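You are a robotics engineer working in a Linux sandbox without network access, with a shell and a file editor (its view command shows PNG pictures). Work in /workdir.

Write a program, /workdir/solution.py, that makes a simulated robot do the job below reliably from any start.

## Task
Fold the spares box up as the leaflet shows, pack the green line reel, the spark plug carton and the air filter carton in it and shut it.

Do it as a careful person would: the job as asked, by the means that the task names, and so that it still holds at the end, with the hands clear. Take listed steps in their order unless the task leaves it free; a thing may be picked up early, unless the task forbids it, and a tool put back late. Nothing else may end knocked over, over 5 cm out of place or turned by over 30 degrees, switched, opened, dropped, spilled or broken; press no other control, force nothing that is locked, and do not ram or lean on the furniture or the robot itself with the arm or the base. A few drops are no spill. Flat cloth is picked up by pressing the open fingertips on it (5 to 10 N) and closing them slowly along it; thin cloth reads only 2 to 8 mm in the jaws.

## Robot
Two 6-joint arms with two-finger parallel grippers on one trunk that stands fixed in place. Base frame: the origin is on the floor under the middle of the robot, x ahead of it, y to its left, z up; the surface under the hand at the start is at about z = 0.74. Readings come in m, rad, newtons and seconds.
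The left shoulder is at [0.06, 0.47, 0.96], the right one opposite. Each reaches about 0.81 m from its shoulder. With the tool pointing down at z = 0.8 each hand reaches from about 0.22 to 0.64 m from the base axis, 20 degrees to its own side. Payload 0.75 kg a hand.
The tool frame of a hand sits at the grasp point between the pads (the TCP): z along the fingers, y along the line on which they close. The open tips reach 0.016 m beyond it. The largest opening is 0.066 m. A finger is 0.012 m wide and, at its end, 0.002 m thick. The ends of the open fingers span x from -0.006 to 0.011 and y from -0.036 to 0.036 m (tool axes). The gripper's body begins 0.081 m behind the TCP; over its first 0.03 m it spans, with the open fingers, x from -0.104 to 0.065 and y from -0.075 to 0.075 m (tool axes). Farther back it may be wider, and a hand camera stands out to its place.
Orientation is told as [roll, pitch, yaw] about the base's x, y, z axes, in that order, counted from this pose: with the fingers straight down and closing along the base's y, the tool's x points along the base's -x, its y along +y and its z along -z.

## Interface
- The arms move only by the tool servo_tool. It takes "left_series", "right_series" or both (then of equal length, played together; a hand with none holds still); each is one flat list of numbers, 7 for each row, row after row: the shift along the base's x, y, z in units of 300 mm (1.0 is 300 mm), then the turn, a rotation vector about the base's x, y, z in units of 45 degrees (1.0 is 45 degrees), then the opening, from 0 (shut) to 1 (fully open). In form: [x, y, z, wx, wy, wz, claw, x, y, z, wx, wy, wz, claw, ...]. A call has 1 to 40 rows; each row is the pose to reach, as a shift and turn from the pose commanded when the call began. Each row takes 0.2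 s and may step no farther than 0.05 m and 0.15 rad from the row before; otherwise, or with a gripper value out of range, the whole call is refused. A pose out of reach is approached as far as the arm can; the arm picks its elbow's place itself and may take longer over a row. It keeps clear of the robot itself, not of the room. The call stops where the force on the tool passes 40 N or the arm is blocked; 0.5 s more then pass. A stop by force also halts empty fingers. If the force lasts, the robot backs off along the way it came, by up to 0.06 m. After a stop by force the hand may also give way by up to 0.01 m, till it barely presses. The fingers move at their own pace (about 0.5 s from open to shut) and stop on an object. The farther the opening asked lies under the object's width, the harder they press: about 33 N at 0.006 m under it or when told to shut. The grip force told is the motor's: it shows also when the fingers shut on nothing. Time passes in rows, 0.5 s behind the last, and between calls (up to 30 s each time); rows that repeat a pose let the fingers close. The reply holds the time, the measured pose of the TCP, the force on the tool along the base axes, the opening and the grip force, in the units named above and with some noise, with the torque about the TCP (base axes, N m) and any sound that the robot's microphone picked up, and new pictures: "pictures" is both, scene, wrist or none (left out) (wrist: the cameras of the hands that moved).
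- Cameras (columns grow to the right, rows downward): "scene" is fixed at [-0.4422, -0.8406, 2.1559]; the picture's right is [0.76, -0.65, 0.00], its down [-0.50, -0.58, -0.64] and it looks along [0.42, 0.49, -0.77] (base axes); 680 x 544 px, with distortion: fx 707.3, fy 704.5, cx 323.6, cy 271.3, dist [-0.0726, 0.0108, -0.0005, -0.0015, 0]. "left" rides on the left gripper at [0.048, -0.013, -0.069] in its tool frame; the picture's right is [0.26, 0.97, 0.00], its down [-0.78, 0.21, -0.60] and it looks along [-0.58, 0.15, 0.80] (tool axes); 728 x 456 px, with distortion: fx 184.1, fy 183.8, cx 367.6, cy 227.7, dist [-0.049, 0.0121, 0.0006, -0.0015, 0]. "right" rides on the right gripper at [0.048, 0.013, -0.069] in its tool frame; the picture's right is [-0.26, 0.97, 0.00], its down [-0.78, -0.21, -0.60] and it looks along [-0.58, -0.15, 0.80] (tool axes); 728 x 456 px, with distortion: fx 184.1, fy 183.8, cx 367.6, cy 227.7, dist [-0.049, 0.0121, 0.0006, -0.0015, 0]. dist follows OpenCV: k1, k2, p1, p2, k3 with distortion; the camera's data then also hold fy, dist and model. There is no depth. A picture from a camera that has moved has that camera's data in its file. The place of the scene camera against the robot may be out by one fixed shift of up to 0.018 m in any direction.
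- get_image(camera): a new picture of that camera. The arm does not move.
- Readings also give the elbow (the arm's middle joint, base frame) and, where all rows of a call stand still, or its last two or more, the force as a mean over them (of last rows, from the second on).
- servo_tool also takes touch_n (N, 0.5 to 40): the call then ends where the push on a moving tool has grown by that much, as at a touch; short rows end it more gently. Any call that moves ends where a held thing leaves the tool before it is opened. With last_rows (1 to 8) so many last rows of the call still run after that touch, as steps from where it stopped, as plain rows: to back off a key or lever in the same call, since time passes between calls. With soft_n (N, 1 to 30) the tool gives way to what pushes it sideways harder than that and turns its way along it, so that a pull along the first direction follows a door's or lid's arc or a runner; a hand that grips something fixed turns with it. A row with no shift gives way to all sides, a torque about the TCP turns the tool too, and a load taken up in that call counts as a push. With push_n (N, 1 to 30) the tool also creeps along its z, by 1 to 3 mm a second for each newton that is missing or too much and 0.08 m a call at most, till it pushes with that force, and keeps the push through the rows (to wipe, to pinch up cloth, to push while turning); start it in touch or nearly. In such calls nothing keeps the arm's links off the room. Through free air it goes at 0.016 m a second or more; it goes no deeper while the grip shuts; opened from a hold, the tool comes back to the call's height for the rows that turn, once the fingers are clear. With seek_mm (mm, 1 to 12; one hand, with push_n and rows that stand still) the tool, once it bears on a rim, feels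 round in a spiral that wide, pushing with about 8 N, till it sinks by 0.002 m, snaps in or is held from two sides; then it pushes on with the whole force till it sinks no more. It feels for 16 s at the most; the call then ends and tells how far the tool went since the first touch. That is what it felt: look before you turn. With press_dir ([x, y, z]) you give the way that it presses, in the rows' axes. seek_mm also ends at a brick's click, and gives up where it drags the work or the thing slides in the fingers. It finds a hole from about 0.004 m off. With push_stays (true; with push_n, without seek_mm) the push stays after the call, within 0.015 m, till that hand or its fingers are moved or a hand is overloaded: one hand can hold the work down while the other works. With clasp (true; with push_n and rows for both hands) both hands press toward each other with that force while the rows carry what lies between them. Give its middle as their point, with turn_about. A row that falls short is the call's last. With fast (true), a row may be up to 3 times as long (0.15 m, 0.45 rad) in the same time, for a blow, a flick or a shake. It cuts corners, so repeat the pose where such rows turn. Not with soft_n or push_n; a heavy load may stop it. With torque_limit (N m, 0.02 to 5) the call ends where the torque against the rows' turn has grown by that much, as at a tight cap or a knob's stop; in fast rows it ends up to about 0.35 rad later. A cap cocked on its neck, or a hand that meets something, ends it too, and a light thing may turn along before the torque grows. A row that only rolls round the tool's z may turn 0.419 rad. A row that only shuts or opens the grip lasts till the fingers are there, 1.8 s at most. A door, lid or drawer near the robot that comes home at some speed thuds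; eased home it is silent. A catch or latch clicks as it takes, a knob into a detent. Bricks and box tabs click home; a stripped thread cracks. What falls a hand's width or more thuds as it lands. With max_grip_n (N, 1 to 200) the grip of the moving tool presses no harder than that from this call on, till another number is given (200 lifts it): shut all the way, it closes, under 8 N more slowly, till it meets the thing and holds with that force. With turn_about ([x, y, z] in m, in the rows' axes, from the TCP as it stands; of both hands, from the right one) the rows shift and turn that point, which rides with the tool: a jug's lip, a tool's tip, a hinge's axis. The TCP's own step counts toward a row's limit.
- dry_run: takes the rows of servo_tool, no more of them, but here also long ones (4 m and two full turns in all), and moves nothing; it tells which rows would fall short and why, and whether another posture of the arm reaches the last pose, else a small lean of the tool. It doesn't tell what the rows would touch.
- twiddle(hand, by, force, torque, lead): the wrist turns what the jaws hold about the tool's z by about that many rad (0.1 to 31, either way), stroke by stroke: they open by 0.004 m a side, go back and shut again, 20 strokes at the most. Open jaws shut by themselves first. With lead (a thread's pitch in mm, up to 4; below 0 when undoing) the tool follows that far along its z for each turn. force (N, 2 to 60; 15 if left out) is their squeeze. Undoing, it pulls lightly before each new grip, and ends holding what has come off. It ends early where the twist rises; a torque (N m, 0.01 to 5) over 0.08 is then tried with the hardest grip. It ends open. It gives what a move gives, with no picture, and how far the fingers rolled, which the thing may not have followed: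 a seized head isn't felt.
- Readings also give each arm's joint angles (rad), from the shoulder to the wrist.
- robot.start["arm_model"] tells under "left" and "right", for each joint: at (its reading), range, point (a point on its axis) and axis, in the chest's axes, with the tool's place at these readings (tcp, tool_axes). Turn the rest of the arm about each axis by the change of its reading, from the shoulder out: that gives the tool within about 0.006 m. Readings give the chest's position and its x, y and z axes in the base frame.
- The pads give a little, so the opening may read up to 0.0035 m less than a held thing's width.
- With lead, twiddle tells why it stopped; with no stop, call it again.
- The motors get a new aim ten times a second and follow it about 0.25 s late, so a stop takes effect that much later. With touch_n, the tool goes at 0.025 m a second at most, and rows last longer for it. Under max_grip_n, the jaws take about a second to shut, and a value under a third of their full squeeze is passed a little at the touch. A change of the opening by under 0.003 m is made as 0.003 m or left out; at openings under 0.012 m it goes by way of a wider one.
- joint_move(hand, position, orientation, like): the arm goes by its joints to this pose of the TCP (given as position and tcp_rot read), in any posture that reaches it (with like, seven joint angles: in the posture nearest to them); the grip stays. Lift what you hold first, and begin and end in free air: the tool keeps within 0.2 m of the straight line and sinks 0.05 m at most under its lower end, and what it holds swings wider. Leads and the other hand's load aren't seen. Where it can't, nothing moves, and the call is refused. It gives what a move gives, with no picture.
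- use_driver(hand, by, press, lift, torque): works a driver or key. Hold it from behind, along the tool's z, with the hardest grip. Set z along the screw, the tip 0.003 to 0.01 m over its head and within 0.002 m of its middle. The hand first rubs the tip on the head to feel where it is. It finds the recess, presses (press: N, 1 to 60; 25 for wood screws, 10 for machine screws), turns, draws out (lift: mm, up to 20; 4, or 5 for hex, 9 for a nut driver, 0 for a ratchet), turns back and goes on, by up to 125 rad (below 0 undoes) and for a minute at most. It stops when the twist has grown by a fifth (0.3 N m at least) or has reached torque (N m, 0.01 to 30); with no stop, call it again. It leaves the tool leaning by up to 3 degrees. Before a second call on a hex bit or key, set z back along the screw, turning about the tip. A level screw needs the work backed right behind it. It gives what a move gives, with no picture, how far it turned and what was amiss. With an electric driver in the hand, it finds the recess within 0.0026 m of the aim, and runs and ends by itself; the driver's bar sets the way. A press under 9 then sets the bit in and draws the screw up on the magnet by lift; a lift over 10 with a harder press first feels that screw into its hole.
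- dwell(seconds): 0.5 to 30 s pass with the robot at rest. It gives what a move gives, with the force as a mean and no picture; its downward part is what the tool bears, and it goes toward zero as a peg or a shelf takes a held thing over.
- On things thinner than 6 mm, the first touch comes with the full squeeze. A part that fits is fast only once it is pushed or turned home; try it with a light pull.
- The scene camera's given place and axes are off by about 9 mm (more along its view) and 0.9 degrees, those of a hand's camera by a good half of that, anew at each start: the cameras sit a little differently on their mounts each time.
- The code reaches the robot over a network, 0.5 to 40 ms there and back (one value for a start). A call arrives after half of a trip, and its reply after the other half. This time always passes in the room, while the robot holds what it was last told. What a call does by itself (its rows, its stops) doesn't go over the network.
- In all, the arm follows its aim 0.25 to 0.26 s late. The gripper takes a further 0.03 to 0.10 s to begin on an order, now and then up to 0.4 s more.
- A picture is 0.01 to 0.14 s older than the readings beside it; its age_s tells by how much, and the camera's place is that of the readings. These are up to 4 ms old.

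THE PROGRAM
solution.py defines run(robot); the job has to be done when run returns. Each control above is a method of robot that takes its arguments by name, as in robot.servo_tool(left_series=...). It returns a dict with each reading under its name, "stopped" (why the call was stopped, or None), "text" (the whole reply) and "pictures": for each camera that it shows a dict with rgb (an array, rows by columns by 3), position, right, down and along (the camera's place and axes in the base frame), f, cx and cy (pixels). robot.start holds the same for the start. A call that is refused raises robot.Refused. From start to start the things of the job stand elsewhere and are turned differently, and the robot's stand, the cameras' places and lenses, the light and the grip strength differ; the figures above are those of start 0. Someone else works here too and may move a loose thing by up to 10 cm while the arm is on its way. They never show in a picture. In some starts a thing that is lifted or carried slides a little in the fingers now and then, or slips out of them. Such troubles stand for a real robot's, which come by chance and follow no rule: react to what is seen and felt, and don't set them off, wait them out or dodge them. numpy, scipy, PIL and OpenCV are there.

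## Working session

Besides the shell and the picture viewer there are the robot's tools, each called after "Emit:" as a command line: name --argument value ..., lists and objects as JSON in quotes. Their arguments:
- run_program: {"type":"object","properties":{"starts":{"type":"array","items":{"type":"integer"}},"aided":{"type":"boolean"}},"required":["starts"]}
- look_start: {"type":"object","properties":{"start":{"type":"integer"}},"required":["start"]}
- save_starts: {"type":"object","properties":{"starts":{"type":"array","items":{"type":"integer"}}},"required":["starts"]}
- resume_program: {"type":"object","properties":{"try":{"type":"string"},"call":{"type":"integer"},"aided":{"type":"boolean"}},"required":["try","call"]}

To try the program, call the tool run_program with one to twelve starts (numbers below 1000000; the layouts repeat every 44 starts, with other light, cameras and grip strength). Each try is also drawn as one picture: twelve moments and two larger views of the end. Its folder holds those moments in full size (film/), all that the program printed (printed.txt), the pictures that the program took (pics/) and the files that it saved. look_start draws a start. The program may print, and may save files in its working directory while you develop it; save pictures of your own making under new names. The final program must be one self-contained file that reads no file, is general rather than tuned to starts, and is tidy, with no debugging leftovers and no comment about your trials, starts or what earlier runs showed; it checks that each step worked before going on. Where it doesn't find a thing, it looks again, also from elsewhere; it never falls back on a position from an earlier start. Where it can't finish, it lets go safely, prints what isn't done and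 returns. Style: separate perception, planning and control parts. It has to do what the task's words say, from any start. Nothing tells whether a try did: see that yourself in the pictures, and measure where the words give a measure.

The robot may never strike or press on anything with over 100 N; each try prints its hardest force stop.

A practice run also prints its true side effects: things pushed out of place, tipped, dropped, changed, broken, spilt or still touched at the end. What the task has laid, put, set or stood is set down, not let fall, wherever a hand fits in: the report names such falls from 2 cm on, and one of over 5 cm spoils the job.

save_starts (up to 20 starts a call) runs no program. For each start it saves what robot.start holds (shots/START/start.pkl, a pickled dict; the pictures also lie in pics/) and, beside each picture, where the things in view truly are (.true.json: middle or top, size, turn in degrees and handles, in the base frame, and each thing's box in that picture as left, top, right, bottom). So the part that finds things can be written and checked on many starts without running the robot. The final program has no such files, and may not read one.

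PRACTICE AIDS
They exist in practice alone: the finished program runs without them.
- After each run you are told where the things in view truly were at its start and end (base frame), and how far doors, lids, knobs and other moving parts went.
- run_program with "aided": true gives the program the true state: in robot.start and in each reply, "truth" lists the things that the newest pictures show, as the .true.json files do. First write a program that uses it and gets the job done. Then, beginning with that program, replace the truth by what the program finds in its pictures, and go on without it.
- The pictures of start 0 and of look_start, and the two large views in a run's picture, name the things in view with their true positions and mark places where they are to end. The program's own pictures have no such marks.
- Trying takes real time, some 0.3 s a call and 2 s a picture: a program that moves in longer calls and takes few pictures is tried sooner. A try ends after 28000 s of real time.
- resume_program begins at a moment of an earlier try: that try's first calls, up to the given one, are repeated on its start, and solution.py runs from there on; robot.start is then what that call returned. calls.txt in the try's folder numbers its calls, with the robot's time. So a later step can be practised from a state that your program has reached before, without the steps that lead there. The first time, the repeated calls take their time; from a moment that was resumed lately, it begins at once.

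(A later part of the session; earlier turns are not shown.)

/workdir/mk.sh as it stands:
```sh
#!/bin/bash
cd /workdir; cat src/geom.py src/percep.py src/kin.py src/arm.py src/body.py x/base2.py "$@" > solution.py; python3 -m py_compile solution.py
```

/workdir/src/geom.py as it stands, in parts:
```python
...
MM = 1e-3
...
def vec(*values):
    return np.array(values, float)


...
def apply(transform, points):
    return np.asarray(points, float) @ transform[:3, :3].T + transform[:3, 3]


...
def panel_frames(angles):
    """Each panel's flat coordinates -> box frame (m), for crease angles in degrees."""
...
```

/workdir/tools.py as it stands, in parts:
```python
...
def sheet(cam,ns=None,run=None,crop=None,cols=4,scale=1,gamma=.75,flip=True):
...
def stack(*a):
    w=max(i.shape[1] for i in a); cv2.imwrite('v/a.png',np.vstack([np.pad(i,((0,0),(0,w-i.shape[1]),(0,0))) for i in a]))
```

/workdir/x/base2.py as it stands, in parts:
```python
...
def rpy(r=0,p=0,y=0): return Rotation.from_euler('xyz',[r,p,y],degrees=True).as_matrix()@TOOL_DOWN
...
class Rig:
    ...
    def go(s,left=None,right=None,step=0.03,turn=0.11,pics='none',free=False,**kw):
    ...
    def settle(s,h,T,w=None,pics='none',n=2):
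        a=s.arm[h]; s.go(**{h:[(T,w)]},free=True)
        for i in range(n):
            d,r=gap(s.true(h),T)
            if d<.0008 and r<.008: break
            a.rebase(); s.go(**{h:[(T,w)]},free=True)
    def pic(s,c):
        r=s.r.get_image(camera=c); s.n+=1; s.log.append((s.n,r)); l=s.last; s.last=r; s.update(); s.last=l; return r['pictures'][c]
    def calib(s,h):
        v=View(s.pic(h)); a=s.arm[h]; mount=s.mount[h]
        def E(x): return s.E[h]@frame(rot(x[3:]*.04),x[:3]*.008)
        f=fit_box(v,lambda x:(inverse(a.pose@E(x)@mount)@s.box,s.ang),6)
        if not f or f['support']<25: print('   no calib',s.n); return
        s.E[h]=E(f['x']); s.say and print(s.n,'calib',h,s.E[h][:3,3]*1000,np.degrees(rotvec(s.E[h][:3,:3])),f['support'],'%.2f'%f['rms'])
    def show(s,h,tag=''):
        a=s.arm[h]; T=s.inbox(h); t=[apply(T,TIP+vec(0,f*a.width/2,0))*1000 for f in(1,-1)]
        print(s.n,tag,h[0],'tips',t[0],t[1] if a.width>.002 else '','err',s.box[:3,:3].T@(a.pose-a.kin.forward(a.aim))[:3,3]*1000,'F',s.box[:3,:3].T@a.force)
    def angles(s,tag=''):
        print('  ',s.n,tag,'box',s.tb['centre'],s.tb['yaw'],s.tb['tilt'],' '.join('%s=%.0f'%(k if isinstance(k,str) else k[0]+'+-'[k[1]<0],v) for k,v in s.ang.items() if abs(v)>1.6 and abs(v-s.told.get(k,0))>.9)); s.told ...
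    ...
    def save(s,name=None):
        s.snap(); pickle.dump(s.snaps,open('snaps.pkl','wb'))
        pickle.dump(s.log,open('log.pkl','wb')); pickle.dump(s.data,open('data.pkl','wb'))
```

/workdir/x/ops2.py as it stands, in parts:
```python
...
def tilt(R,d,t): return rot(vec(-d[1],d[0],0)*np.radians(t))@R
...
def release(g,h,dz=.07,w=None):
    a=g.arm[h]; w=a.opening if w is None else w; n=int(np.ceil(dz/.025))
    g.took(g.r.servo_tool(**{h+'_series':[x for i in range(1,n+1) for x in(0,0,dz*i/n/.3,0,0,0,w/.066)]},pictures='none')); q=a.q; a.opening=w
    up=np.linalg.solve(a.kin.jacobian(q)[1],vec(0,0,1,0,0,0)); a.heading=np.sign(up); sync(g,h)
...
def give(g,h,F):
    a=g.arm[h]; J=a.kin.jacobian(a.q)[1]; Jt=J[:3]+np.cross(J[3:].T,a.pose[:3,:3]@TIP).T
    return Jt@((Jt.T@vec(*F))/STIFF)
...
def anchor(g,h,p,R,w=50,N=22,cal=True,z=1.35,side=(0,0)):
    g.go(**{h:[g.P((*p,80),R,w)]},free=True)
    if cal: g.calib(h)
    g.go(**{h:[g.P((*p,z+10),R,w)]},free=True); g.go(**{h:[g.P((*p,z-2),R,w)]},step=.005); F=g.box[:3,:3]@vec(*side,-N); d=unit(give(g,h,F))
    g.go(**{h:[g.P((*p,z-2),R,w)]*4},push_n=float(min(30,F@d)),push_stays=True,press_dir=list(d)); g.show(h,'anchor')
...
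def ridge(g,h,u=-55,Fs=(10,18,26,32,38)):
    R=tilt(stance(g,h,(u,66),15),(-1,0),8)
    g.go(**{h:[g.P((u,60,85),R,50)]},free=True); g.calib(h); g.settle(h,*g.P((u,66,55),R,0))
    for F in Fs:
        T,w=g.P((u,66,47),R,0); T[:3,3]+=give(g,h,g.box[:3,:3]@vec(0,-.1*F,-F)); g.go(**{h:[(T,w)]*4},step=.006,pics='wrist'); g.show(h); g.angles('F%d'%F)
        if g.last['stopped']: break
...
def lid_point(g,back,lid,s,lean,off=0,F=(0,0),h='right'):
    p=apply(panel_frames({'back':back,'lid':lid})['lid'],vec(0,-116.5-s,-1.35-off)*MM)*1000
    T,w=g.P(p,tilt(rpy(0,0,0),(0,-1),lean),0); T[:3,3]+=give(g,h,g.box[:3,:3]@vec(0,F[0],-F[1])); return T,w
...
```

```bash
cd /workdir; cat >> x/ops2.py <<'E'

def lid_up(g,h='right'):
    P=lambda *a,**k: lid_point(g,*a,**k); fl=g.ang['flap']
    def Q(l,off=0,F=0,d=8,lean=42):
        M=panel_frames({'lid':l,'flap':fl})['flap']; T,w=g.P(apply(M,vec(0,-249.5-d,-1.35-off)*MM)*1000,tilt(rpy(0,0,0),(0,-1),lean),0)
        T[:3,3]+=give(g,h,g.box[:3,:3]@M[:3,2]*F); return T,w
    def B(b,r,lean,F=0,Fr=0):
        a=np.radians(b); T,w=g.P(apply(panel_frames({'back':b})['back'],vec(0,-71.6-r,-2.5)*MM)*1000,tilt(rpy(0,0,0),(0,-1),lean),0)
        T[:3,3]+=give(g,h,g.box[:3,:3]@vec(0,F*np.sin(a)+Fr*np.cos(a),F*np.cos(a)-Fr*np.sin(a))); return T,w
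    R=tilt(rpy(0,0,0),(0,-1),42); g.go(right=[g.P((0,-275,70),R,30)],free=True); g.calib(h); g.settle(h,*g.P((0,-275,7),R,0))
    g.go(right=[Q(0),Q(0,F=3)]+[Q(l,F=3) for l in range(4,25,5)],step=.008,pics='wrist'); g.show(h); g.angles()
    g.go(right=[Q(l,F=2,lean=45) for l in range(29,50,5)]+[P(0,50,125,45),P(8,58,100,48)],step=.012,pics='wrist'); g.show(h); g.angles()
    g.go(right=[P(12,63,60,48),P(12,66,25,48)],step=.012)
    g.go(right=[P(14,66,3,48),B(14,43,48,0,3)],step=.006,pics='wrist'); g.show(h); g.angles()
    g.go(right=[B(b,41,48-max(0,b-40)*.25,1+b/20,4*(1-b/90)) for b in(22,30,38,46,54,62,70,78,86,92)],step=.008,pics='wrist'); g.show(h); g.angles()
    g.r.dwell(seconds=4); g.go(right=[B(b,38,40) for b in(80,65,50,40)]+[(g.P((0,-140,45),tilt(rpy(0,0,0),(0,-1),40),0))],step=.012,pics='wrist'); g.angles('set')
E
cat > x/e20.py <<'E'
def run(robot):
  g=Rig(robot,8,'060_start8'); h='right'
  try:
    anchor(g,'left',(0,64.5),tilt(rpy(0,0,90),(0,1),31),w=50,N=17,z=48.5,side=(0,-4))
    lid_up(g)
    if g.ang['back']<35: return
    P=lambda *a,**k: lid_point(g,*a,**k); s=13; b,l=g.ang['back'],g.ang['lid']
    g.go(right=[P(b,l,s,48,25)]); g.calib(h); g.settle(h,*P(b,l,s,48,8))
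    for way in([P(b,l,s,48),P(55,42,s,48,F=(1,0)),P(62,44,s,48,F=(2,0)),P(70,47,s,47,F=(2,0)),P(78,50,s,46,F=(2,0))],[P(85,53,s,45,F=(2,1)),P(91,60,s,44,F=(2,2))],[P(91,75,s,41,F=(2,6))],[P(91,75,35,41,F=(4,5))],[P(91,76,60,41,F=(4,5))],[P(91,78,85,41,F=(4,6))],[P(91,82,85,41,F=(4,9))]):
        g.go(right=way,step=.005,pics='wrist'); g.show(h); g.angles()
    g.pic('left'); g.pic('scene')
  finally: g.save()
E
./mk.sh x/ops2.py x/e20.py
```

```text
(no output)
```

Emit:
resume_program --try "060_start8" --call 435 --aided true

```text
start 8: the program ran to its end; ended at 613 s after 16 calls; force stops 0; side effects: spares box roll is still touched; picture: runs/061_start8/film.png
truly, at the start (base frame, m): spares box middle [0.425, -0.163, 0.741], turned -169.0 degrees; green line reel middle [0.348, 0.196, 0.749], turned -109.0 degrees; spares box inside top [0.425, -0.165, 0.743], turned -169.0 degrees; spark plug carton middle [0.446, 0.175, 0.749], turned -116.0 degrees; air filter carton middle [0.539, 0.202, 0.748], turned -74.0 degrees; spares box inner wall middle [0.397, -0.02, 0.741], turned to 0.0 degrees (shut 90.0, open 0.0); spares box right side middle [0.323, -0.183, 0.741], turned to 0.0 degrees (shut 90.0, open 0.0); spares box right front ear middle [0.304, -0.088, 0.741], turned to -0.0 degrees (shut 90.0, open 0.0); spares box wall top middle [0.402, -0.045, 0.741], turned to -0.0 degrees (shut 90.0, open 0.0); spares box front wall middle [0.407, -0.071, 0.741], turned to -0.0 degrees (shut 90.0, open 0.0); spares box right back ear middle [0.341, -0.275, 0.741], turned to 0.0 degrees (shut 90.0, open 0.0); spares box left front ear middle [0.509, -0.048, 0.741], turned to -0.0 degrees (shut 90.0, open 0.0); spares box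 back wall middle [0.443, -0.256, 0.741], turned to -0.0 degrees (shut 90.0, open 0.0); spares box left side middle [0.527, -0.143, 0.741], turned to 0.0 degrees (shut 90.0, open 0.0); spares box right lid wing middle [0.369, -0.364, 0.741], turned to 0.0 degrees (shut 90.0, open 0.0); spares box left back ear middle [0.545, -0.235, 0.741], turned to 0.0 degrees (shut 90.0, open 0.0)
truly, at the end (base frame, m): spares box middle [0.368, 0.048, 0.741], turned 174.0 degrees; green line reel middle [0.268, 0.31, 0.749], turned -109.0 degrees; spares box inside top [0.367, 0.047, 0.743], turned 174.0 degrees; spark plug carton middle [0.343, 0.301, 0.749], turned -89.0 degrees; air filter carton middle [0.42, 0.288, 0.748], turned -89.0 degrees; spares box wall top middle [0.374, 0.116, 0.787], turned to 88.3 degrees (shut 90.0, open 0.0); spares box front wall middle [0.374, 0.119, 0.764], turned to 90.6 degrees (shut 90.0, open 0.0); spares box inner wall middle [0.374, 0.112, 0.764], turned to 90.7 degrees (shut 90.0, open 0.0); spares box lid middle [0.35, -0.134, 0.741], turned to -0.0 degrees (shut 90.0, open 0.0); spares box right front ear middle [0.321, 0.121, 0.764], turned to 90.1 degrees (shut 90.0, open 0.0); spares box back wall middle [0.358, -0.046, 0.741], turned to -0.0 degrees (shut 90.0, open 0.0); spares box left lid wing middle [0.423, -0.144, 0.758], turned to 100.9 degrees (shut 90.0, open 0.0); spares box right lid wing middle [0.276, -0.13, 0.758], turned to 100.9 degrees (shut 90.0, open 0.0); spares box left back ear middle [0.416, -0.024, 0.763], turned to 92.4 degrees (shut 90.0, open 0.0); spares box lid flap middle [0.343, -0.202, 0.759], turned to 82.8 degrees (shut 90.0, open 0.0); spares box right back ear middle [0.305, -0.013, 0.764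], turned to 93.2 degrees (shut 90.0, open 0.0)
truly, parts that move: spares box inner wall turns from 90 (shut) to 0 (open) degrees: 0 at the start, 0 to 90.8 on the way, 90.7 at the end; spares box right side turns from 90 (shut) to 0 (open) degrees: 0 at the start, 0 to 89.3 on the way, 89.3 at the end; spares box right front ear turns from 90 (shut) to 0 (open) degrees: -0 at the start, -0 to 90.1 on the way, 90.1 at the end; spares box wall top turns from 90 (shut) to 0 (open) degrees: -0 at the start, -0 to 88.4 on the way, 88.3 at the end; spares box front wall turns from 90 (shut) to 0 (open) degrees: -0 at the start, -0 to 90.6 on the way, 90.6 at the end; spares box right back ear turns from 90 (shut) to 0 (open) degrees: 0 at the start, -12.1 to 160.2 on the way, 93.2 at the end; spares box left front ear turns from 90 (shut) to 0 (open) degrees: -0 at the start, -0 to 90.1 on the way, 90.1 at the end; spares box back wall turns from 90 (shut) to 0 (open) degrees: -0 at the start, -0.1 to -0 on the way, -0 at the end
resumed 584.7 584.7
5 anchor l tips [-25.8  62.5  50.3] [24.5 62.8 50.7] err [-0.8 -1.7  3.7] F [-0.3  4.7 15.9]
10  r tips [  -2.2 -236.1   63.3]  err [-0.1  0.1 -0.1] F [-0.  -0.5 -3.6]
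   10  box [0.368, 0.049, 0.741] 174.0 0 front=91 flap=85
11  r tips [  -0.8 -158.5   96.4]  err [-0.8 -0.6 -0.7] F [-2.2 -2.8  2.2]
   11  box [0.368, 0.049, 0.741] 174.0 0 
13  r tips [  -2.2 -109.9    7.8]  err [ 0.8 -0.3 -1.3] F [-1.3 -2.   3.6]
   13  box [0.368, 0.048, 0.741] 174.0 0 
14  r tips [ -6.5 -66.7  43.1]  err [-1.5 -1.3 -1.9] F [-2.6 -4.2  0.8]
   14  box [0.368, 0.048, 0.741] 174.0 0 
   15 set box [0.368, 0.048, 0.741] 174.0 0 flap=83
```

```bash
cd /workdir
cat >> x/ops2.py <<'E'
def lid_grip(g,h='right',top=58):
    fl=g.ang['flap']
    def Q(l,w=0,d=14,rel=0,fl=fl):
        M=panel_frames({'lid':l,'flap':fl})['flap']; return g.P(apply(M,vec(0,-249.5-d,0)*MM)*1000,tilt(rpy(0,0,0),(0,1),l+fl-90),w)
    g.go(right=[Q(0,40,85)],free=True); g.calib(h); g.settle(h,*Q(0,22)); g.arm[h].opening=0; g.go(right=[(None,0)]*3,max_grip_n=200)
    g.go(right=[Q(l,fl=fl-l*.25) for l in np.linspace(0,top,13)[1:]],step=.015,pics='wrist'); g.show(h); g.angles('top'); g.r.dwell(seconds=2)
    g.go(right=[Q(l) for l in(48,38,28)]+[Q(28,24)]*2+[Q(28,24,60)],step=.02,pics='wrist'); g.angles('set')
E
sed -i 's/    lid_up(g)/    lid_grip(g); back_up(g)/' x/e20.py; ./mk.sh x/ops2.py x/e20.py
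```

```text
(no output)
```

Emit:
resume_program --try "060_start8" --call 435 --aided true

```text
start 8: the program ran to its end; ended at 637 s after 36 calls; force stops 0; side effects: spares box roll is still touched; spares box lid is still touched; spares box flap is still touched; picture: runs/062_start8/film.png
truly, at the start (base frame, m): spares box middle [0.425, -0.163, 0.741], turned -169.0 degrees; green line reel middle [0.348, 0.196, 0.749], turned -109.0 degrees; spares box inside top [0.425, -0.165, 0.743], turned -169.0 degrees; spark plug carton middle [0.446, 0.175, 0.749], turned -116.0 degrees; air filter carton middle [0.539, 0.202, 0.748], turned -74.0 degrees; spares box inner wall middle [0.397, -0.02, 0.741], turned to 0.0 degrees (shut 90.0, open 0.0); spares box right side middle [0.323, -0.183, 0.741], turned to 0.0 degrees (shut 90.0, open 0.0); spares box right front ear middle [0.304, -0.088, 0.741], turned to -0.0 degrees (shut 90.0, open 0.0); spares box wall top middle [0.402, -0.045, 0.741], turned to -0.0 degrees (shut 90.0, open 0.0); spares box front wall middle [0.407, -0.071, 0.741], turned to -0.0 degrees (shut 90.0, open 0.0); spares box right back ear middle [0.341, -0.275, 0.741], turned to 0.0 degrees (shut 90.0, open 0.0); spares box left front ear middle [0.509, -0.048, 0.741], turned to -0.0 degrees (shut 90.0, open 0.0); spares box back wall middle [0.443, -0.256, 0.741], turned to -0.0 degrees (shut 90.0, open 0.0); spares box left side middle [0.527, -0.143, 0.741], turned to 0.0 degrees (shut 90.0, open 0.0); spares box right lid wing middle [0.369, -0.364, 0.741], turned to 0.0 degrees (shut 90.0, open 0.0); spares box left back ear middle [0.545, -0.235, 0.741], turned to 0.0 degrees (shut 90.0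, open 0.0)
truly, at the end (base frame, m): spares box middle [0.403, 0.079, 0.741], turned -157.0 degrees; green line reel middle [0.268, 0.31, 0.749], turned -109.0 degrees; spark plug carton middle [0.343, 0.301, 0.749], turned -89.0 degrees; air filter carton middle [0.42, 0.288, 0.748], turned -89.0 degrees; spares box wall top middle [0.376, 0.141, 0.787], turned to 88.3 degrees (shut 90.0, open 0.0); spares box inner wall middle [0.378, 0.138, 0.764], turned to 90.8 degrees (shut 90.0, open 0.0); spares box front wall middle [0.375, 0.145, 0.764], turned to 90.7 degrees (shut 90.0, open 0.0); spares box back wall middle [0.431, 0.014, 0.764], turned to 91.7 degrees (shut 90.0, open 0.0); spares box lid flap middle [0.39, 0.11, 0.846], turned to 140.8 degrees (shut 90.0, open 0.0); spares box lid middle [0.409, 0.065, 0.825], turned to 52.9 degrees (shut 90.0, open 0.0); spares box right back ear middle [0.371, 0.004, 0.764], turned to 116.3 degrees (shut 90.0, open 0.0); spares box right lid wing middle [0.337, 0.047, 0.813], turned to 100.9 degrees (shut 90.0, open 0.0); spares box left lid wing middle [0.472, 0.105, 0.813], turned to 100.8 degrees (shut 90.0, open 0.0); spares box right side middle [0.328, 0.047, 0.764], turned to 89.2 degrees (shut 90.0, open 0.0); spares box left side middle [0.477, 0.111, 0.764], turned to 91.6 degrees (shut 90.0, open 0.0); spares box leaflet middle [0.737, -0.16, 0.873], turned -86.0 degrees
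truly, parts that move: spares box inner wall turns from 90 (shut) to 0 (open) degrees: 0 at the start, 0 to 90.8 on the way, 90.8 at the end; spares box right side turns from 90 (shut) to 0 (open) degrees: 0 at the start, 0 to 89.3 on the way, 89.2 at the end; spares box right front ear turns from 90 (shut) to 0 (open) degrees: -0 at the start, -0 to 91 on the way, 91 at the end; spares box wall top turns from 90 (shut) to 0 (open) degrees: -0 at the start, -0 to 88.4 on the way, 88.3 at the end; spares box front wall turns from 90 (shut) to 0 (open) degrees: -0 at the start, -0 to 90.8 on the way, 90.7 at the end; spares box right back ear turns from 90 (shut) to 0 (open) degrees: 0 at the start, 0 to 116.3 on the way, 116.3 at the end; spares box left front ear turns from 90 (shut) to 0 (open) degrees: -0 at the start, -0 to 90.1 on the way, 90.1 at the end; spares box back wall turns from 90 (shut) to 0 (open) degrees: -0 at the start, -0 to 91.7 on the way, 91.7 at the end
resumed 584.7 584.7
5 anchor l tips [-25.2  62.6  50.4] [25.3 63.2 50.8] err [-0.1 -1.5  3.9] F [-0.6  3.7 15.9]
11  r tips [  -3.9 -186.3  125.8] [  -3.9 -188.5  126.6] err [ 0.4 -4.7  0. ] F [-4.  -8.8  3.6]
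   11 top box [0.369, 0.048, 0.741] 175.0 0 front=91 lid=58 flap=52
   12 set box [0.37, 0.048, 0.741] 176.0 0 lid=26 flap=68
14  r tips [   1.2 -158.7   96.3]  err [ 1.3 -0.7 -0.8] F [-1.8 -2.   1.2]
   14  box [0.37, 0.048, 0.741] 176.0 0 back=9 lid=56
15  r tips [   6.6 -126.8   36.4]  err [ 6.4 -4.9  3. ] F [-3.3 -8.8  7.9]
   15  box [0.37, 0.048, 0.741] 176.0 0 lid=71 flap=76
16  r tips [   0.3 -112.9    8.2]  err [ 3.3 -2.7 -0.7] F [-2.1 -4.1  3.4]
   16  box [0.37, 0.048, 0.741] 176.0 0 back=7 lid=77
17  r tips [  -1.4 -109.7   21.7]  err [  5.1 -12.5  -9.5] F [-2.3 -9.6 -1.9]
   17  box [0.372, 0.049, 0.741] 177.0 0 back=26 lid=60
18  r tips [ -3.4 -90.4  39.2]  err [ 7.7 -7.9 -2.3] F [-0.1 -4.9 -2.5]
   18  box [0.375, 0.051, 0.742] 180.0 0 back=64 lid=40
19  r tips [ -3.5 -73.3  39.7]  err [ 3.2 -9.5 -4.9] F [ -5.6 -11.    3.4]
   19  box [0.375, 0.051, 0.741] 180.0 0 back=91 flap=79
   20 set box [0.376, 0.051, 0.741] -180.0 0 back=48
   no calib 22
26  r tips [  0.5 -73.1  55.8]  err [ 2.6 -2.3 -0.4] F [-4.7 -5.2  3.1]
   26  box [0.376, 0.051, 0.741] -180.0 0 back=84
27  r tips [  0.5 -65.6  54.1]  err [ 5.7 -6.6  3.1] F [ -7.7 -13.7   9.1]
   27  box [0.377, 0.052, 0.741] -179.0 0 back=91 back ear+=99 back ear-=99 lid=56 flap=81
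28  r tips [  0.6 -65.   53.6]  err [ 8.1 -5.3 10.6] F [ -8.5 -16.2  16.7]
   28  box [0.377, 0.052, 0.741] -179.0 0 back ear+=112 back ear-=112
29  r tips [  0.4 -65.4  53.4]  err [ 22.7 -25.6   2.8] F [-10.3 -19.5  12.3]
   29  box [0.386, 0.06, 0.741] -172.0 0 back ear+=115 back ear-=115 lid=54 flap=97
30  r tips [ -0.6 -65.9  53.6]  err [ 31.2 -46.2  -1.8] F [ -8.7 -20.5   8.3]
   30  box [0.395, 0.07, 0.741] -164.0 0 flap=115
31  r tips [  1.1 -60.9  56.8]  err [ 35.3 -62.7  -0. ] F [-15.  -25.2  11.5]
   31  box [0.402, 0.078, 0.741] -158.0 0 flap=135
32  r tips [  1.9 -60.2  57. ]  err [ 38.9 -62.2   9.9] F [-11.6 -25.9  19.9]
   32  box [0.403, 0.079, 0.741] -157.0 0 back ear-=116 flap=141
```

```bash
cd /workdir; python3 -c "
from tools import *
L=pickle.load(open('runs/062_start8/log.pkl','rb')); print([(n,r.get('t'),list(r['pictures'])) for n,r in L if n>19])
stack(sheet('right',[20,26,27,28,29,32],run='runs/062_start8',cols=3,scale=.55),sheet('left',[33],run='runs/062_start8',cols=3,scale=1.0))"; grep -n '' runs/062_start8/calls.txt | sed -n 452,466p | cut -d: -f2| tr '\n' ';'
```

```text
[(20, 623.1, ['right']), (22, None, ['right']), (26, 629.2, ['right']), (27, 630.5, ['right']), (28, 631.5, ['right']), (29, 633.2, ['right']), (30, 635.0, ['right']), (31, 636.5, ['right']), (32, 637.4, ['right']), (33, None, ['left']), (34, None, ['scene'])]
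452 612.1 s servo_tool;453 613.6 s servo_tool;454 614.9 s servo_tool;455 616.2 s servo_tool;456 620.8 s dwell;457 623.1 s servo_tool;458 624.1 s servo_tool;459 624.1 s get_image;460 625.0 s servo_tool;461 625.9 s servo_tool;462 626.6 s servo_tool;463 629.2 s servo_tool;464 630.5 s servo_tool;465 631.5 s servo_tool;466 633.2 s servo_tool;
```

View /workdir/v/a.png

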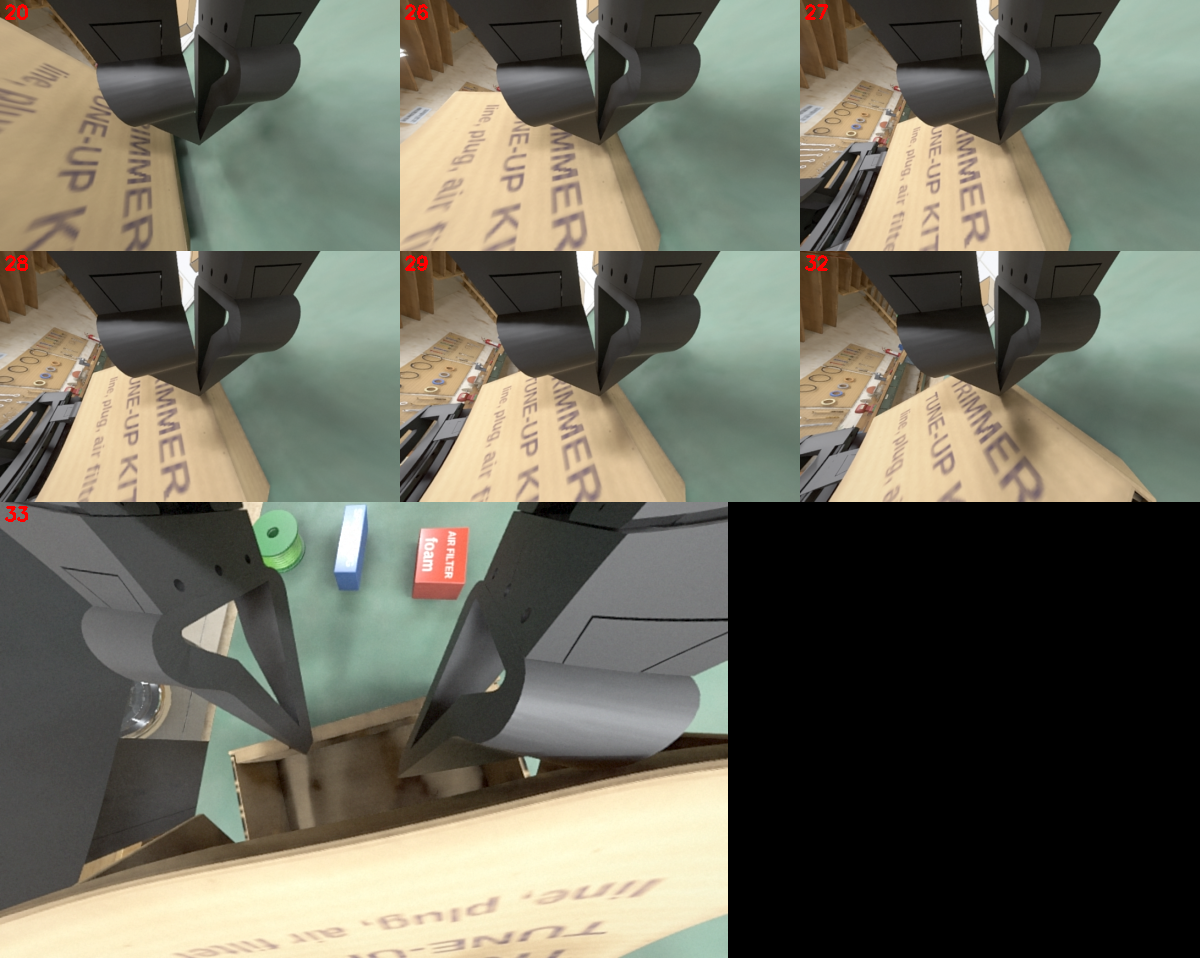

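```bash
cd /workdir
cat > x/e21.py <<'E'
def run(robot):
  g=Rig(robot,8,'062_start8'); h='right'
  try:
    release(g,'left',.04); Lp=lambda v,z,lean,w=0: g.P((0,v,z),tilt(rpy(0,0,0),(0,1),lean),w)
    g.go(left=[Lp(100,75,38,40)],free=True); g.calib('left'); g.settle('left',*Lp(84,36,38)); g.go(left=[Lp(76,36,38)],step=.004)
    P=lambda *a,**k: lid_point(g,*a,**k); s=26; b,l=g.ang['back'],g.ang['lid']
    def look(tag): g.pic('left'); g.angles(tag)
    g.go(right=[P(b,l,s,48,25)]); g.settle(h,*P(b,l,s,48,8))
    for way in([P(b,l,s,48),P(55,41,s,48,F=(1,0)),P(62,42,s,48,F=(1,0)),P(70,45,s,47,F=(2,0)),P(78,48,s,46,F=(2,0))],[P(85,51,s,45,F=(2,0)),P(91,55,s,44,F=(2,0))],[P(91,72,s,41,F=(2,3))]):
        g.go(right=way,step=.005,pics='wrist'); g.show(h); look('')
    g.go(left=[Lp(80,38,38),Lp(81,52,35)],step=.005,pics='wrist'); g.angles('up')
    g.go(left=[Lp(58,51,22)],step=.005,pics='wrist'); g.show('left'); g.angles('in')
    for N in(10,18):
        g.go(right=[P(91,82,s,39,F=(3,N))]*2,step=.005); g.show(h); look('N%d'%N)
    g.go(left=[Lp(72,55,25),Lp(80,70,30)],step=.006,pics='wrist'); g.angles('left off')
    g.go(left=[Lp(52,75,30)])
    for F in(5,15):
        T,w=Lp(52,48,30); T[:3,3]+=give(g,'left',(0,0,-F)); g.go(left=[(T,w)]*3,step=.005,pics='wrist'); g.show('left'); g.angles('F%d'%F)
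    release(g,'right',.09); g.pic('right'); g.angles('right off'); release(g,'left',.09); look('left off'); robot.dwell(seconds=10); g.pic('scene'); g.angles('end')
  finally: g.save()
E
./mk.sh x/ops2.py x/e21.py
```

```text
(no output)
```

Emit:
resume_program --try "062_start8" --call 457 --aided true

```text
start 8: the program ran to its end; ended at 669 s after 36 calls; force stops 2, the hardest at 45 N; side effects: spares box lid is still touched; picture: runs/063_start8/film.png
truly, at the start (base frame, m): spares box middle [0.425, -0.163, 0.741], turned -169.0 degrees; green line reel middle [0.348, 0.196, 0.749], turned -109.0 degrees; spares box inside top [0.425, -0.165, 0.743], turned -169.0 degrees; spark plug carton middle [0.446, 0.175, 0.749], turned -116.0 degrees; air filter carton middle [0.539, 0.202, 0.748], turned -74.0 degrees; spares box inner wall middle [0.397, -0.02, 0.741], turned to 0.0 degrees (shut 90.0, open 0.0); spares box right side middle [0.323, -0.183, 0.741], turned to 0.0 degrees (shut 90.0, open 0.0); spares box right front ear middle [0.304, -0.088, 0.741], turned to -0.0 degrees (shut 90.0, open 0.0); spares box wall top middle [0.402, -0.045, 0.741], turned to -0.0 degrees (shut 90.0, open 0.0); spares box front wall middle [0.407, -0.071, 0.741], turned to -0.0 degrees (shut 90.0, open 0.0); spares box right back ear middle [0.341, -0.275, 0.741], turned to 0.0 degrees (shut 90.0, open 0.0); spares box left front ear middle [0.509, -0.048, 0.741], turned to -0.0 degrees (shut 90.0, open 0.0); spares box back wall middle [0.443, -0.256, 0.741], turned to -0.0 degrees (shut 90.0, open 0.0); spares box left side middle [0.527, -0.143, 0.741], turned to 0.0 degrees (shut 90.0, open 0.0); spares box right lid wing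 middle [0.369, -0.364, 0.741], turned to 0.0 degrees (shut 90.0, open 0.0); spares box left back ear middle [0.545, -0.235, 0.741], turned to 0.0 degrees (shut 90.0, open 0.0)
truly, at the end (base frame, m): spares box middle [0.383, 0.051, 0.741], turned -179.0 degrees; green line reel middle [0.268, 0.31, 0.749], turned -109.0 degrees; spares box inside top [0.383, 0.049, 0.743], turned -179.0 degrees; spark plug carton middle [0.343, 0.301, 0.749], turned -89.0 degrees; air filter carton middle [0.42, 0.288, 0.748], turned -89.0 degrees; spares box lid middle [0.384, -0.014, 0.842], turned to 51.9 degrees (shut 90.0, open 0.0); spares box lid flap middle [0.383, 0.032, 0.9], turned to 73.3 degrees (shut 90.0, open 0.0); spares box left lid wing middle [0.457, 0.004, 0.838], turned to 100.7 degrees (shut 90.0, open 0.0); spares box right lid wing middle [0.309, 0.001, 0.838], turned to 100.6 degrees (shut 90.0, open 0.0); spares box wall top middle [0.382, 0.119, 0.787], turned to 88.2 degrees (shut 90.0, open 0.0); spares box back wall middle [0.384, -0.031, 0.762], turned to 62.9 degrees (shut 90.0, open 0.0); spares box left back ear middle [0.439, -0.017, 0.763], turned to 89.4 degrees (shut 90.0, open 0.0); spares box right back ear middle [0.327, -0.019, 0.764], turned to 88.9 degrees (shut 90.0, open 0.0); spares box inner wall middle [0.382, 0.115, 0.765], turned to 90.9 degrees (shut 90.0, open 0.0); spares box front wall middle [0.381, 0.122, 0.764], turned to 89.4 degrees (shut 90.0, open 0.0); spares box right front ear middle [0.328, 0.118, 0.764], turned to 89.6 degrees (shut 90.0, open 0.0)
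truly, parts that move: spares box inner wall turns from 90 (shut) to 0 (open) degrees: 0 at the start, 0 to 90.9 on the way, 90.9 at the end; spares box right side turns from 90 (shut) to 0 (open) degrees: 0 at the start, 0 to 89.3 on the way, 89.1 at the end; spares box right front ear turns from 90 (shut) to 0 (open) degrees: -0 at the start, -0 to 91 on the way, 89.6 at the end; spares box wall top turns from 90 (shut) to 0 (open) degrees: -0 at the start, -0 to 88.4 on the way, 88.2 at the end; spares box front wall turns from 90 (shut) to 0 (open) degrees: -0 at the start, -0 to 90.7 on the way, 89.4 at the end; spares box right back ear turns from 90 (shut) to 0 (open) degrees: 0 at the start, 0 to 114.4 on the way, 88.9 at the end; spares box left front ear turns from 90 (shut) to 0 (open) degrees: -0 at the start, -0 to -0 on the way, -0 at the end; spares box back wall turns from 90 (shut) to 0 (open) degrees: -0 at the start, -0 to 91.6 on the way, 62.9 at the end
resumed 623.1 623.1
13  r tips [ -0.  -66.5  66.3]  err [ 2.2 -3.  -0.6] F [-3.3 -4.3  1.7]
   14  box [0.371, 0.054, 0.741] -179.0 0 back=81 front=89 front ear-=90 lid=47
15  r tips [ -0.3 -51.2  61.1]  err [ 3.7 -4.5 -0.6] F [-3.  -5.9  2.3]
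   16  box [0.372, 0.054, 0.741] -178.0 0 back=91 lid=64
17  r tips [ -1.  -49.1  56.4]  err [ 5.5 -3.5  5.3] F [-5.2 -8.9  8.5]
   18  box [0.373, 0.055, 0.741] -178.0 0 lid=75
   19 up box [0.373, 0.056, 0.741] -178.0 0 
20  l tips [ 2.4 70.8 53.5]  err [ 5.5 11.7  2.5] F [-8.1 15.  11.6]
   20 in box [0.375, 0.055, 0.741] -179.0 0 front=91 front ear-=91 flap=81
21  r tips [  0.2 -48.2  56.3]  err [ 9.5 -1.6 20.3] F [ -9.4 -18.2  21.3]
   22 N10 box [0.375, 0.055, 0.741] -179.0 0 back ear+=112 back ear-=112 lid=74 flap=82
23  r tips [  0.8 -47.9  56.4]  err [14.2  3.9 32.8] F [ -3.4 -12.4  31. ]
   24 N18 box [0.375, 0.055, 0.741] -179.0 0 back ear+=114 back ear-=114
   25 left off box [0.376, 0.055, 0.741] -179.0 0 front=89 front ear-=90 flap=80
   STOP 27 stopped in row 4 (right hand): the force on the tool passed its limit at 45 N (the readings are from after the
27  l tips [ 0.8 60.2 74.1]  err [ 0. -0.  0.] F [-0.3  2.1  2.6]
   27 F5 box [0.377, 0.056, 0.741] -179.0 0 back=86 back ear+=90 back ear-=89 lid=80 flap=72
   STOP 28 stopped in row 10 (left hand): the force on the tool passed its limit at 43 N (the readings are from after the
28  l tips [ 1.1 61.  73.9]  err [ 0. -0. -0.] F [-0.4  2.3  2.3]
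   28 F15 box [0.383, 0.05, 0.741] -179.0 0 
   31 right off box [0.383, 0.05, 0.741] -179.0 0 
   34 left off box [0.383, 0.05, 0.741] -179.0 0 back=63 lid=52 flap=73
   35 end box [0.383, 0.051, 0.741] -179.0 0
```

```bash
cd /workdir; python3 -c "
from tools import *
L=pickle.load(open('runs/063_start8/log.pkl','rb')); print([(n,r.get('t'),list(r['pictures'])) for n,r in L if n>12])
stack(sheet('left',[16,18,19,20,24,25],run='runs/063_start8',cols=2,scale=.9))"; sed -n 466,484p runs/063_start8/calls.txt | tr '\n' ';'
```

```text
[(13, 639.3, ['right']), (14, None, ['left']), (15, 640.7, ['right']), (16, None, ['left']), (17, 641.8, ['right']), (18, None, ['left']), (19, 643.4, ['left']), (20, 644.9, ['left']), (22, None, ['left']), (24, None, ['left']), (25, 649.4, ['left']), (27, 651.4, ['left']), (28, 653.9, ['left']), (31, None, ['right']), (34, None, ['left']), (35, None, ['scene'])]
466 634.0 s servo_tool;467 634.7 s servo_tool;468 635.4 s servo_tool;469 636.2 s servo_tool;470 639.3 s servo_tool;471 639.4 s get_image;472 640.7 s servo_tool;473 640.7 s get_image;474 641.8 s servo_tool;475 641.9 s get_image;476 643.4 s servo_tool;477 644.9 s servo_tool;478 646.2 s servo_tool;479 646.2 s get_image;480 647.6 s servo_tool;481 647.6 s get_image;482 649.4 s servo_tool;483 650.1 s servo_tool;484 651.4 s servo_tool;
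```

View /workdir/v/a.png

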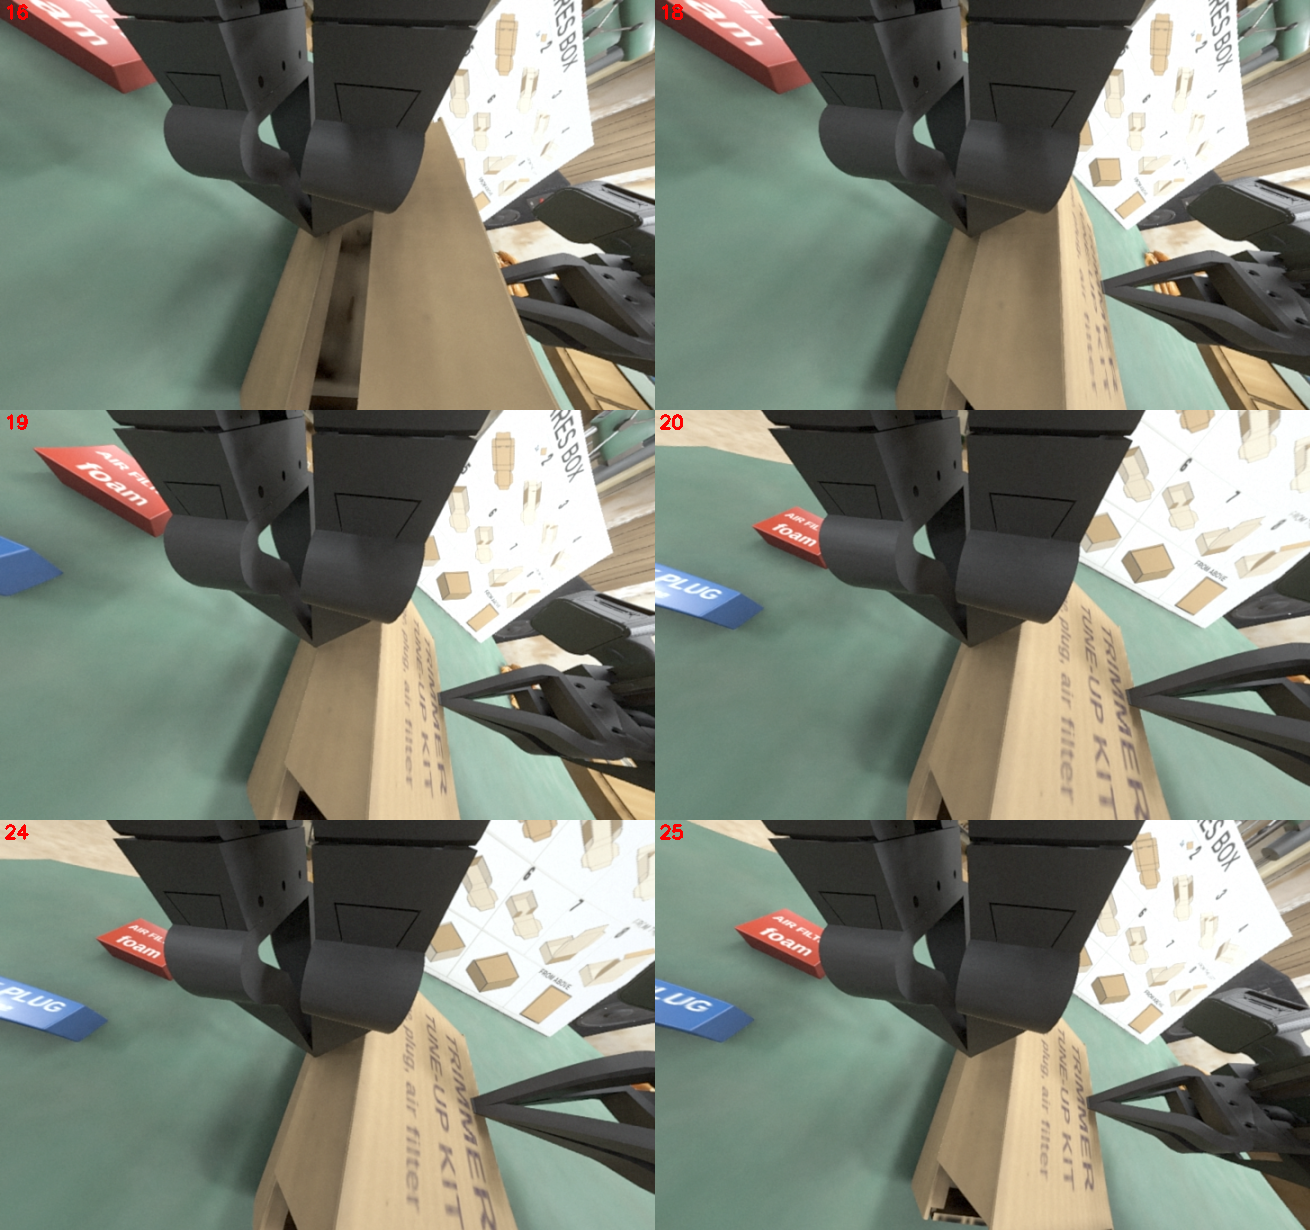

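```bash
cd /workdir
cat > x/e21.py <<'E'
def run(robot):
  g=Rig(robot,8,'062_start8'); h='right'
  try:
    release(g,'left',.04); Lp=lambda v,z,lean,w=0: g.P((0,v,z),tilt(rpy(0,0,0),(0,1),lean),w,1)
    g.go(left=[Lp(110,70,45,40)],free=True); g.calib('left'); g.settle('left',*Lp(82,40,52,16)); g.go(left=[Lp(72.5,40,52,16)],step=.004); g.show('left')
    P=lambda *a,**k: lid_point(g,*a,**k); s=40; b,l=g.ang['back'],g.ang['lid']
    def look(tag): g.pic('left'); g.angles(tag)
    g.go(right=[P(b,l,s,48,25)]); g.settle(h,*P(b,l,s,48,8))
    for way in([P(b,l,s,48),P(55,41,s,48,F=(1,0)),P(62,42,s,48,F=(1,0)),P(70,45,s,47,F=(2,0)),P(78,48,s,46,F=(2,0))],[P(85,51,s,45,F=(2,0)),P(91,57,s,44,F=(2,0))]):
        g.go(right=way,step=.005); g.show(h); look('')
    g.go(left=[Lp(72.5,40,40,16.5),Lp(72.5,40,30,17)],turn=.05,pics='wrist'); g.show('left'); g.angles('in')
    for l,N in((72,3),(82,8),(82,16)):
        g.go(right=[P(91,l,s,41,F=(3,N))]*2,step=.005); g.show(h); look('N%d'%N)
        if g.ang['lid']>78: break
    g.go(left=[Lp(82,46,40,17),Lp(95,60,40,17)],step=.006,pics='wrist'); g.angles('left off')
    g.go(right=[P(91,91,s,39,F=(3,12))]*2,step=.005); look('down')
    if g.ang['lid']>85:
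      g.go(left=[Lp(80,75,30),Lp(52,70,30)]); T,w=Lp(52,48,30); T[:3,3]+=give(g,'left',(0,0,-12)); g.go(left=[(T,w)]*3,step=.005,pics='wrist'); g.show('left'); g.angles('press')
    release(g,'right',.09); g.pic('right'); g.angles('right off'); release(g,'left',.09); look('left off'); robot.dwell(seconds=10); g.pic('scene'); g.angles('end')
  finally: g.save()
E
./mk.sh x/ops2.py x/e21.py
```

```text
(no output)
```

Emit:
resume_program --try "062_start8" --call 457 --aided true

```text
start 8: the program ran to its end; ended at 669 s after 34 calls; force stops 0; side effects: spares box lid is still touched; picture: runs/064_start8/film.png
truly, at the start (base frame, m): spares box middle [0.425, -0.163, 0.741], turned -169.0 degrees; green line reel middle [0.348, 0.196, 0.749], turned -109.0 degrees; spares box inside top [0.425, -0.165, 0.743], turned -169.0 degrees; spark plug carton middle [0.446, 0.175, 0.749], turned -116.0 degrees; air filter carton middle [0.539, 0.202, 0.748], turned -74.0 degrees; spares box inner wall middle [0.397, -0.02, 0.741], turned to 0.0 degrees (shut 90.0, open 0.0); spares box right side middle [0.323, -0.183, 0.741], turned to 0.0 degrees (shut 90.0, open 0.0); spares box right front ear middle [0.304, -0.088, 0.741], turned to -0.0 degrees (shut 90.0, open 0.0); spares box wall top middle [0.402, -0.045, 0.741], turned to -0.0 degrees (shut 90.0, open 0.0); spares box front wall middle [0.407, -0.071, 0.741], turned to -0.0 degrees (shut 90.0, open 0.0); spares box right back ear middle [0.341, -0.275, 0.741], turned to 0.0 degrees (shut 90.0, open 0.0); spares box left front ear middle [0.509, -0.048, 0.741], turned to -0.0 degrees (shut 90.0, open 0.0); spares box back wall middle [0.443, -0.256, 0.741], turned to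 -0.0 degrees (shut 90.0, open 0.0); spares box left side middle [0.527, -0.143, 0.741], turned to 0.0 degrees (shut 90.0, open 0.0); spares box right lid wing middle [0.369, -0.364, 0.741], turned to 0.0 degrees (shut 90.0, open 0.0); spares box left back ear middle [0.545, -0.235, 0.741], turned to 0.0 degrees (shut 90.0, open 0.0)
truly, at the end (base frame, m): spares box middle [0.369, 0.065, 0.741], turned -178.0 degrees; green line reel middle [0.268, 0.31, 0.749], turned -109.0 degrees; spares box inside top [0.369, 0.064, 0.743], turned -178.0 degrees; spark plug carton middle [0.343, 0.301, 0.749], turned -89.0 degrees; air filter carton middle [0.42, 0.288, 0.748], turned -89.0 degrees; spares box lid middle [0.371, 0.019, 0.836], turned to 59.8 degrees (shut 90.0, open 0.0); spares box lid flap middle [0.369, 0.075, 0.878], turned to 85.4 degrees (shut 90.0, open 0.0); spares box wall top middle [0.367, 0.134, 0.787], turned to 88.2 degrees (shut 90.0, open 0.0); spares box right lid wing middle [0.296, 0.031, 0.828], turned to 100.9 degrees (shut 90.0, open 0.0); spares box back wall middle [0.372, -0.015, 0.763], turned to 68.5 degrees (shut 90.0, open 0.0); spares box inner wall middle [0.367, 0.13, 0.765], turned to 90.9 degrees (shut 90.0, open 0.0); spares box front wall middle [0.367, 0.137, 0.764], turned to 89.4 degrees (shut 90.0, open 0.0); spares box left side middle [0.45, 0.068, 0.764], turned to 91.7 degrees (shut 90.0, open 0.0); spares box right side middle [0.288, 0.062, 0.764], turned to 89.6 degrees (shut 90.0, open 0.0); spares box leaflet middle [0.737, -0.16, 0.873], turned -86.0 degrees
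truly, parts that move: spares box inner wall turns from 90 (shut) to 0 (open) degrees: 0 at the start, 0 to 90.9 on the way, 90.9 at the end; spares box right side turns from 90 (shut) to 0 (open) degrees: 0 at the start, 0 to 89.6 on the way, 89.6 at the end; spares box right front ear turns from 90 (shut) to 0 (open) degrees: -0 at the start, -0 to 90.9 on the way, 89.6 at the end; spares box wall top turns from 90 (shut) to 0 (open) degrees: -0 at the start, -0 to 88.3 on the way, 88.2 at the end; spares box front wall turns from 90 (shut) to 0 (open) degrees: -0 at the start, -0 to 90.6 on the way, 89.4 at the end; spares box right back ear turns from 90 (shut) to 0 (open) degrees: 0 at the start, 0 to 93.5 on the way, 88.2 at the end; spares box left front ear turns from 90 (shut) to 0 (open) degrees: -0 at the start, -0 to -0 on the way, -0 at the end; spares box back wall turns from 90 (shut) to 0 (open) degrees: -0 at the start, -0 to 90.8 on the way, 68.5 at the end
resumed 623.1 623.1
8  l tips [ 2.5 73.3 39.4] [ 2.6 63.5 52.1] err [ 2.5  0.9 -0.6] F [-2.8  3.4  1.9]
13  r tips [  0.6 -58.1  77.9]  err [ 2.8 -2.8 -0.4] F [-4.1 -4.1  1. ]
   14  box [0.371, 0.052, 0.741] -179.0 0 back=82 front=89 front ear-=90 lid=49
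15  r tips [  1.4 -35.6  68.2]  err [ 3.5 -3.2 -0.2] F [-3.6 -5.5  1.8]
   16  box [0.372, 0.051, 0.741] -179.0 0 back=91 lid=64
17  l tips [ 1.9 73.  37.9] [ 2.  59.3 45.8] err [ 1.   3.  -2.4] F [ 0.4  1.4 -3. ]
   17 in box [0.371, 0.053, 0.741] -179.0 0 flap=98
18  r tips [  0.8 -31.3  62.2]  err [ 6.5 -1.5  7.1] F [-2.9 -6.4  6.6]
   19 N3 box [0.371, 0.054, 0.741] -178.0 0 lid=73 flap=106
20  r tips [  1.7 -29.3  57.9]  err [10.1  1.9 17.7] F [-3.5 -8.9 15.8]
   21 N8 box [0.373, 0.055, 0.741] -178.0 0 lid=79 flap=107
   22 left off box [0.371, 0.054, 0.741] -178.0 0 lid=92
   24 down box [0.371, 0.054, 0.741] -178.0 0 
26  l tips [-5.2 54.9 43.5]  err [ 1.  -3.2  8.2] F [-2.5  1.5 14.3]
   26 press box [0.371, 0.055, 0.741] -178.0 0 
   29 right off box [0.371, 0.055, 0.741] -179.0 0 back=90 back ear-=92 lid=93
   32 left off box [0.369, 0.06, 0.741] -178.0 0 back=72 back ear-=89 lid=60 flap=85
   33 end box [0.369, 0.065, 0.741] -178.0 0 back=68
```

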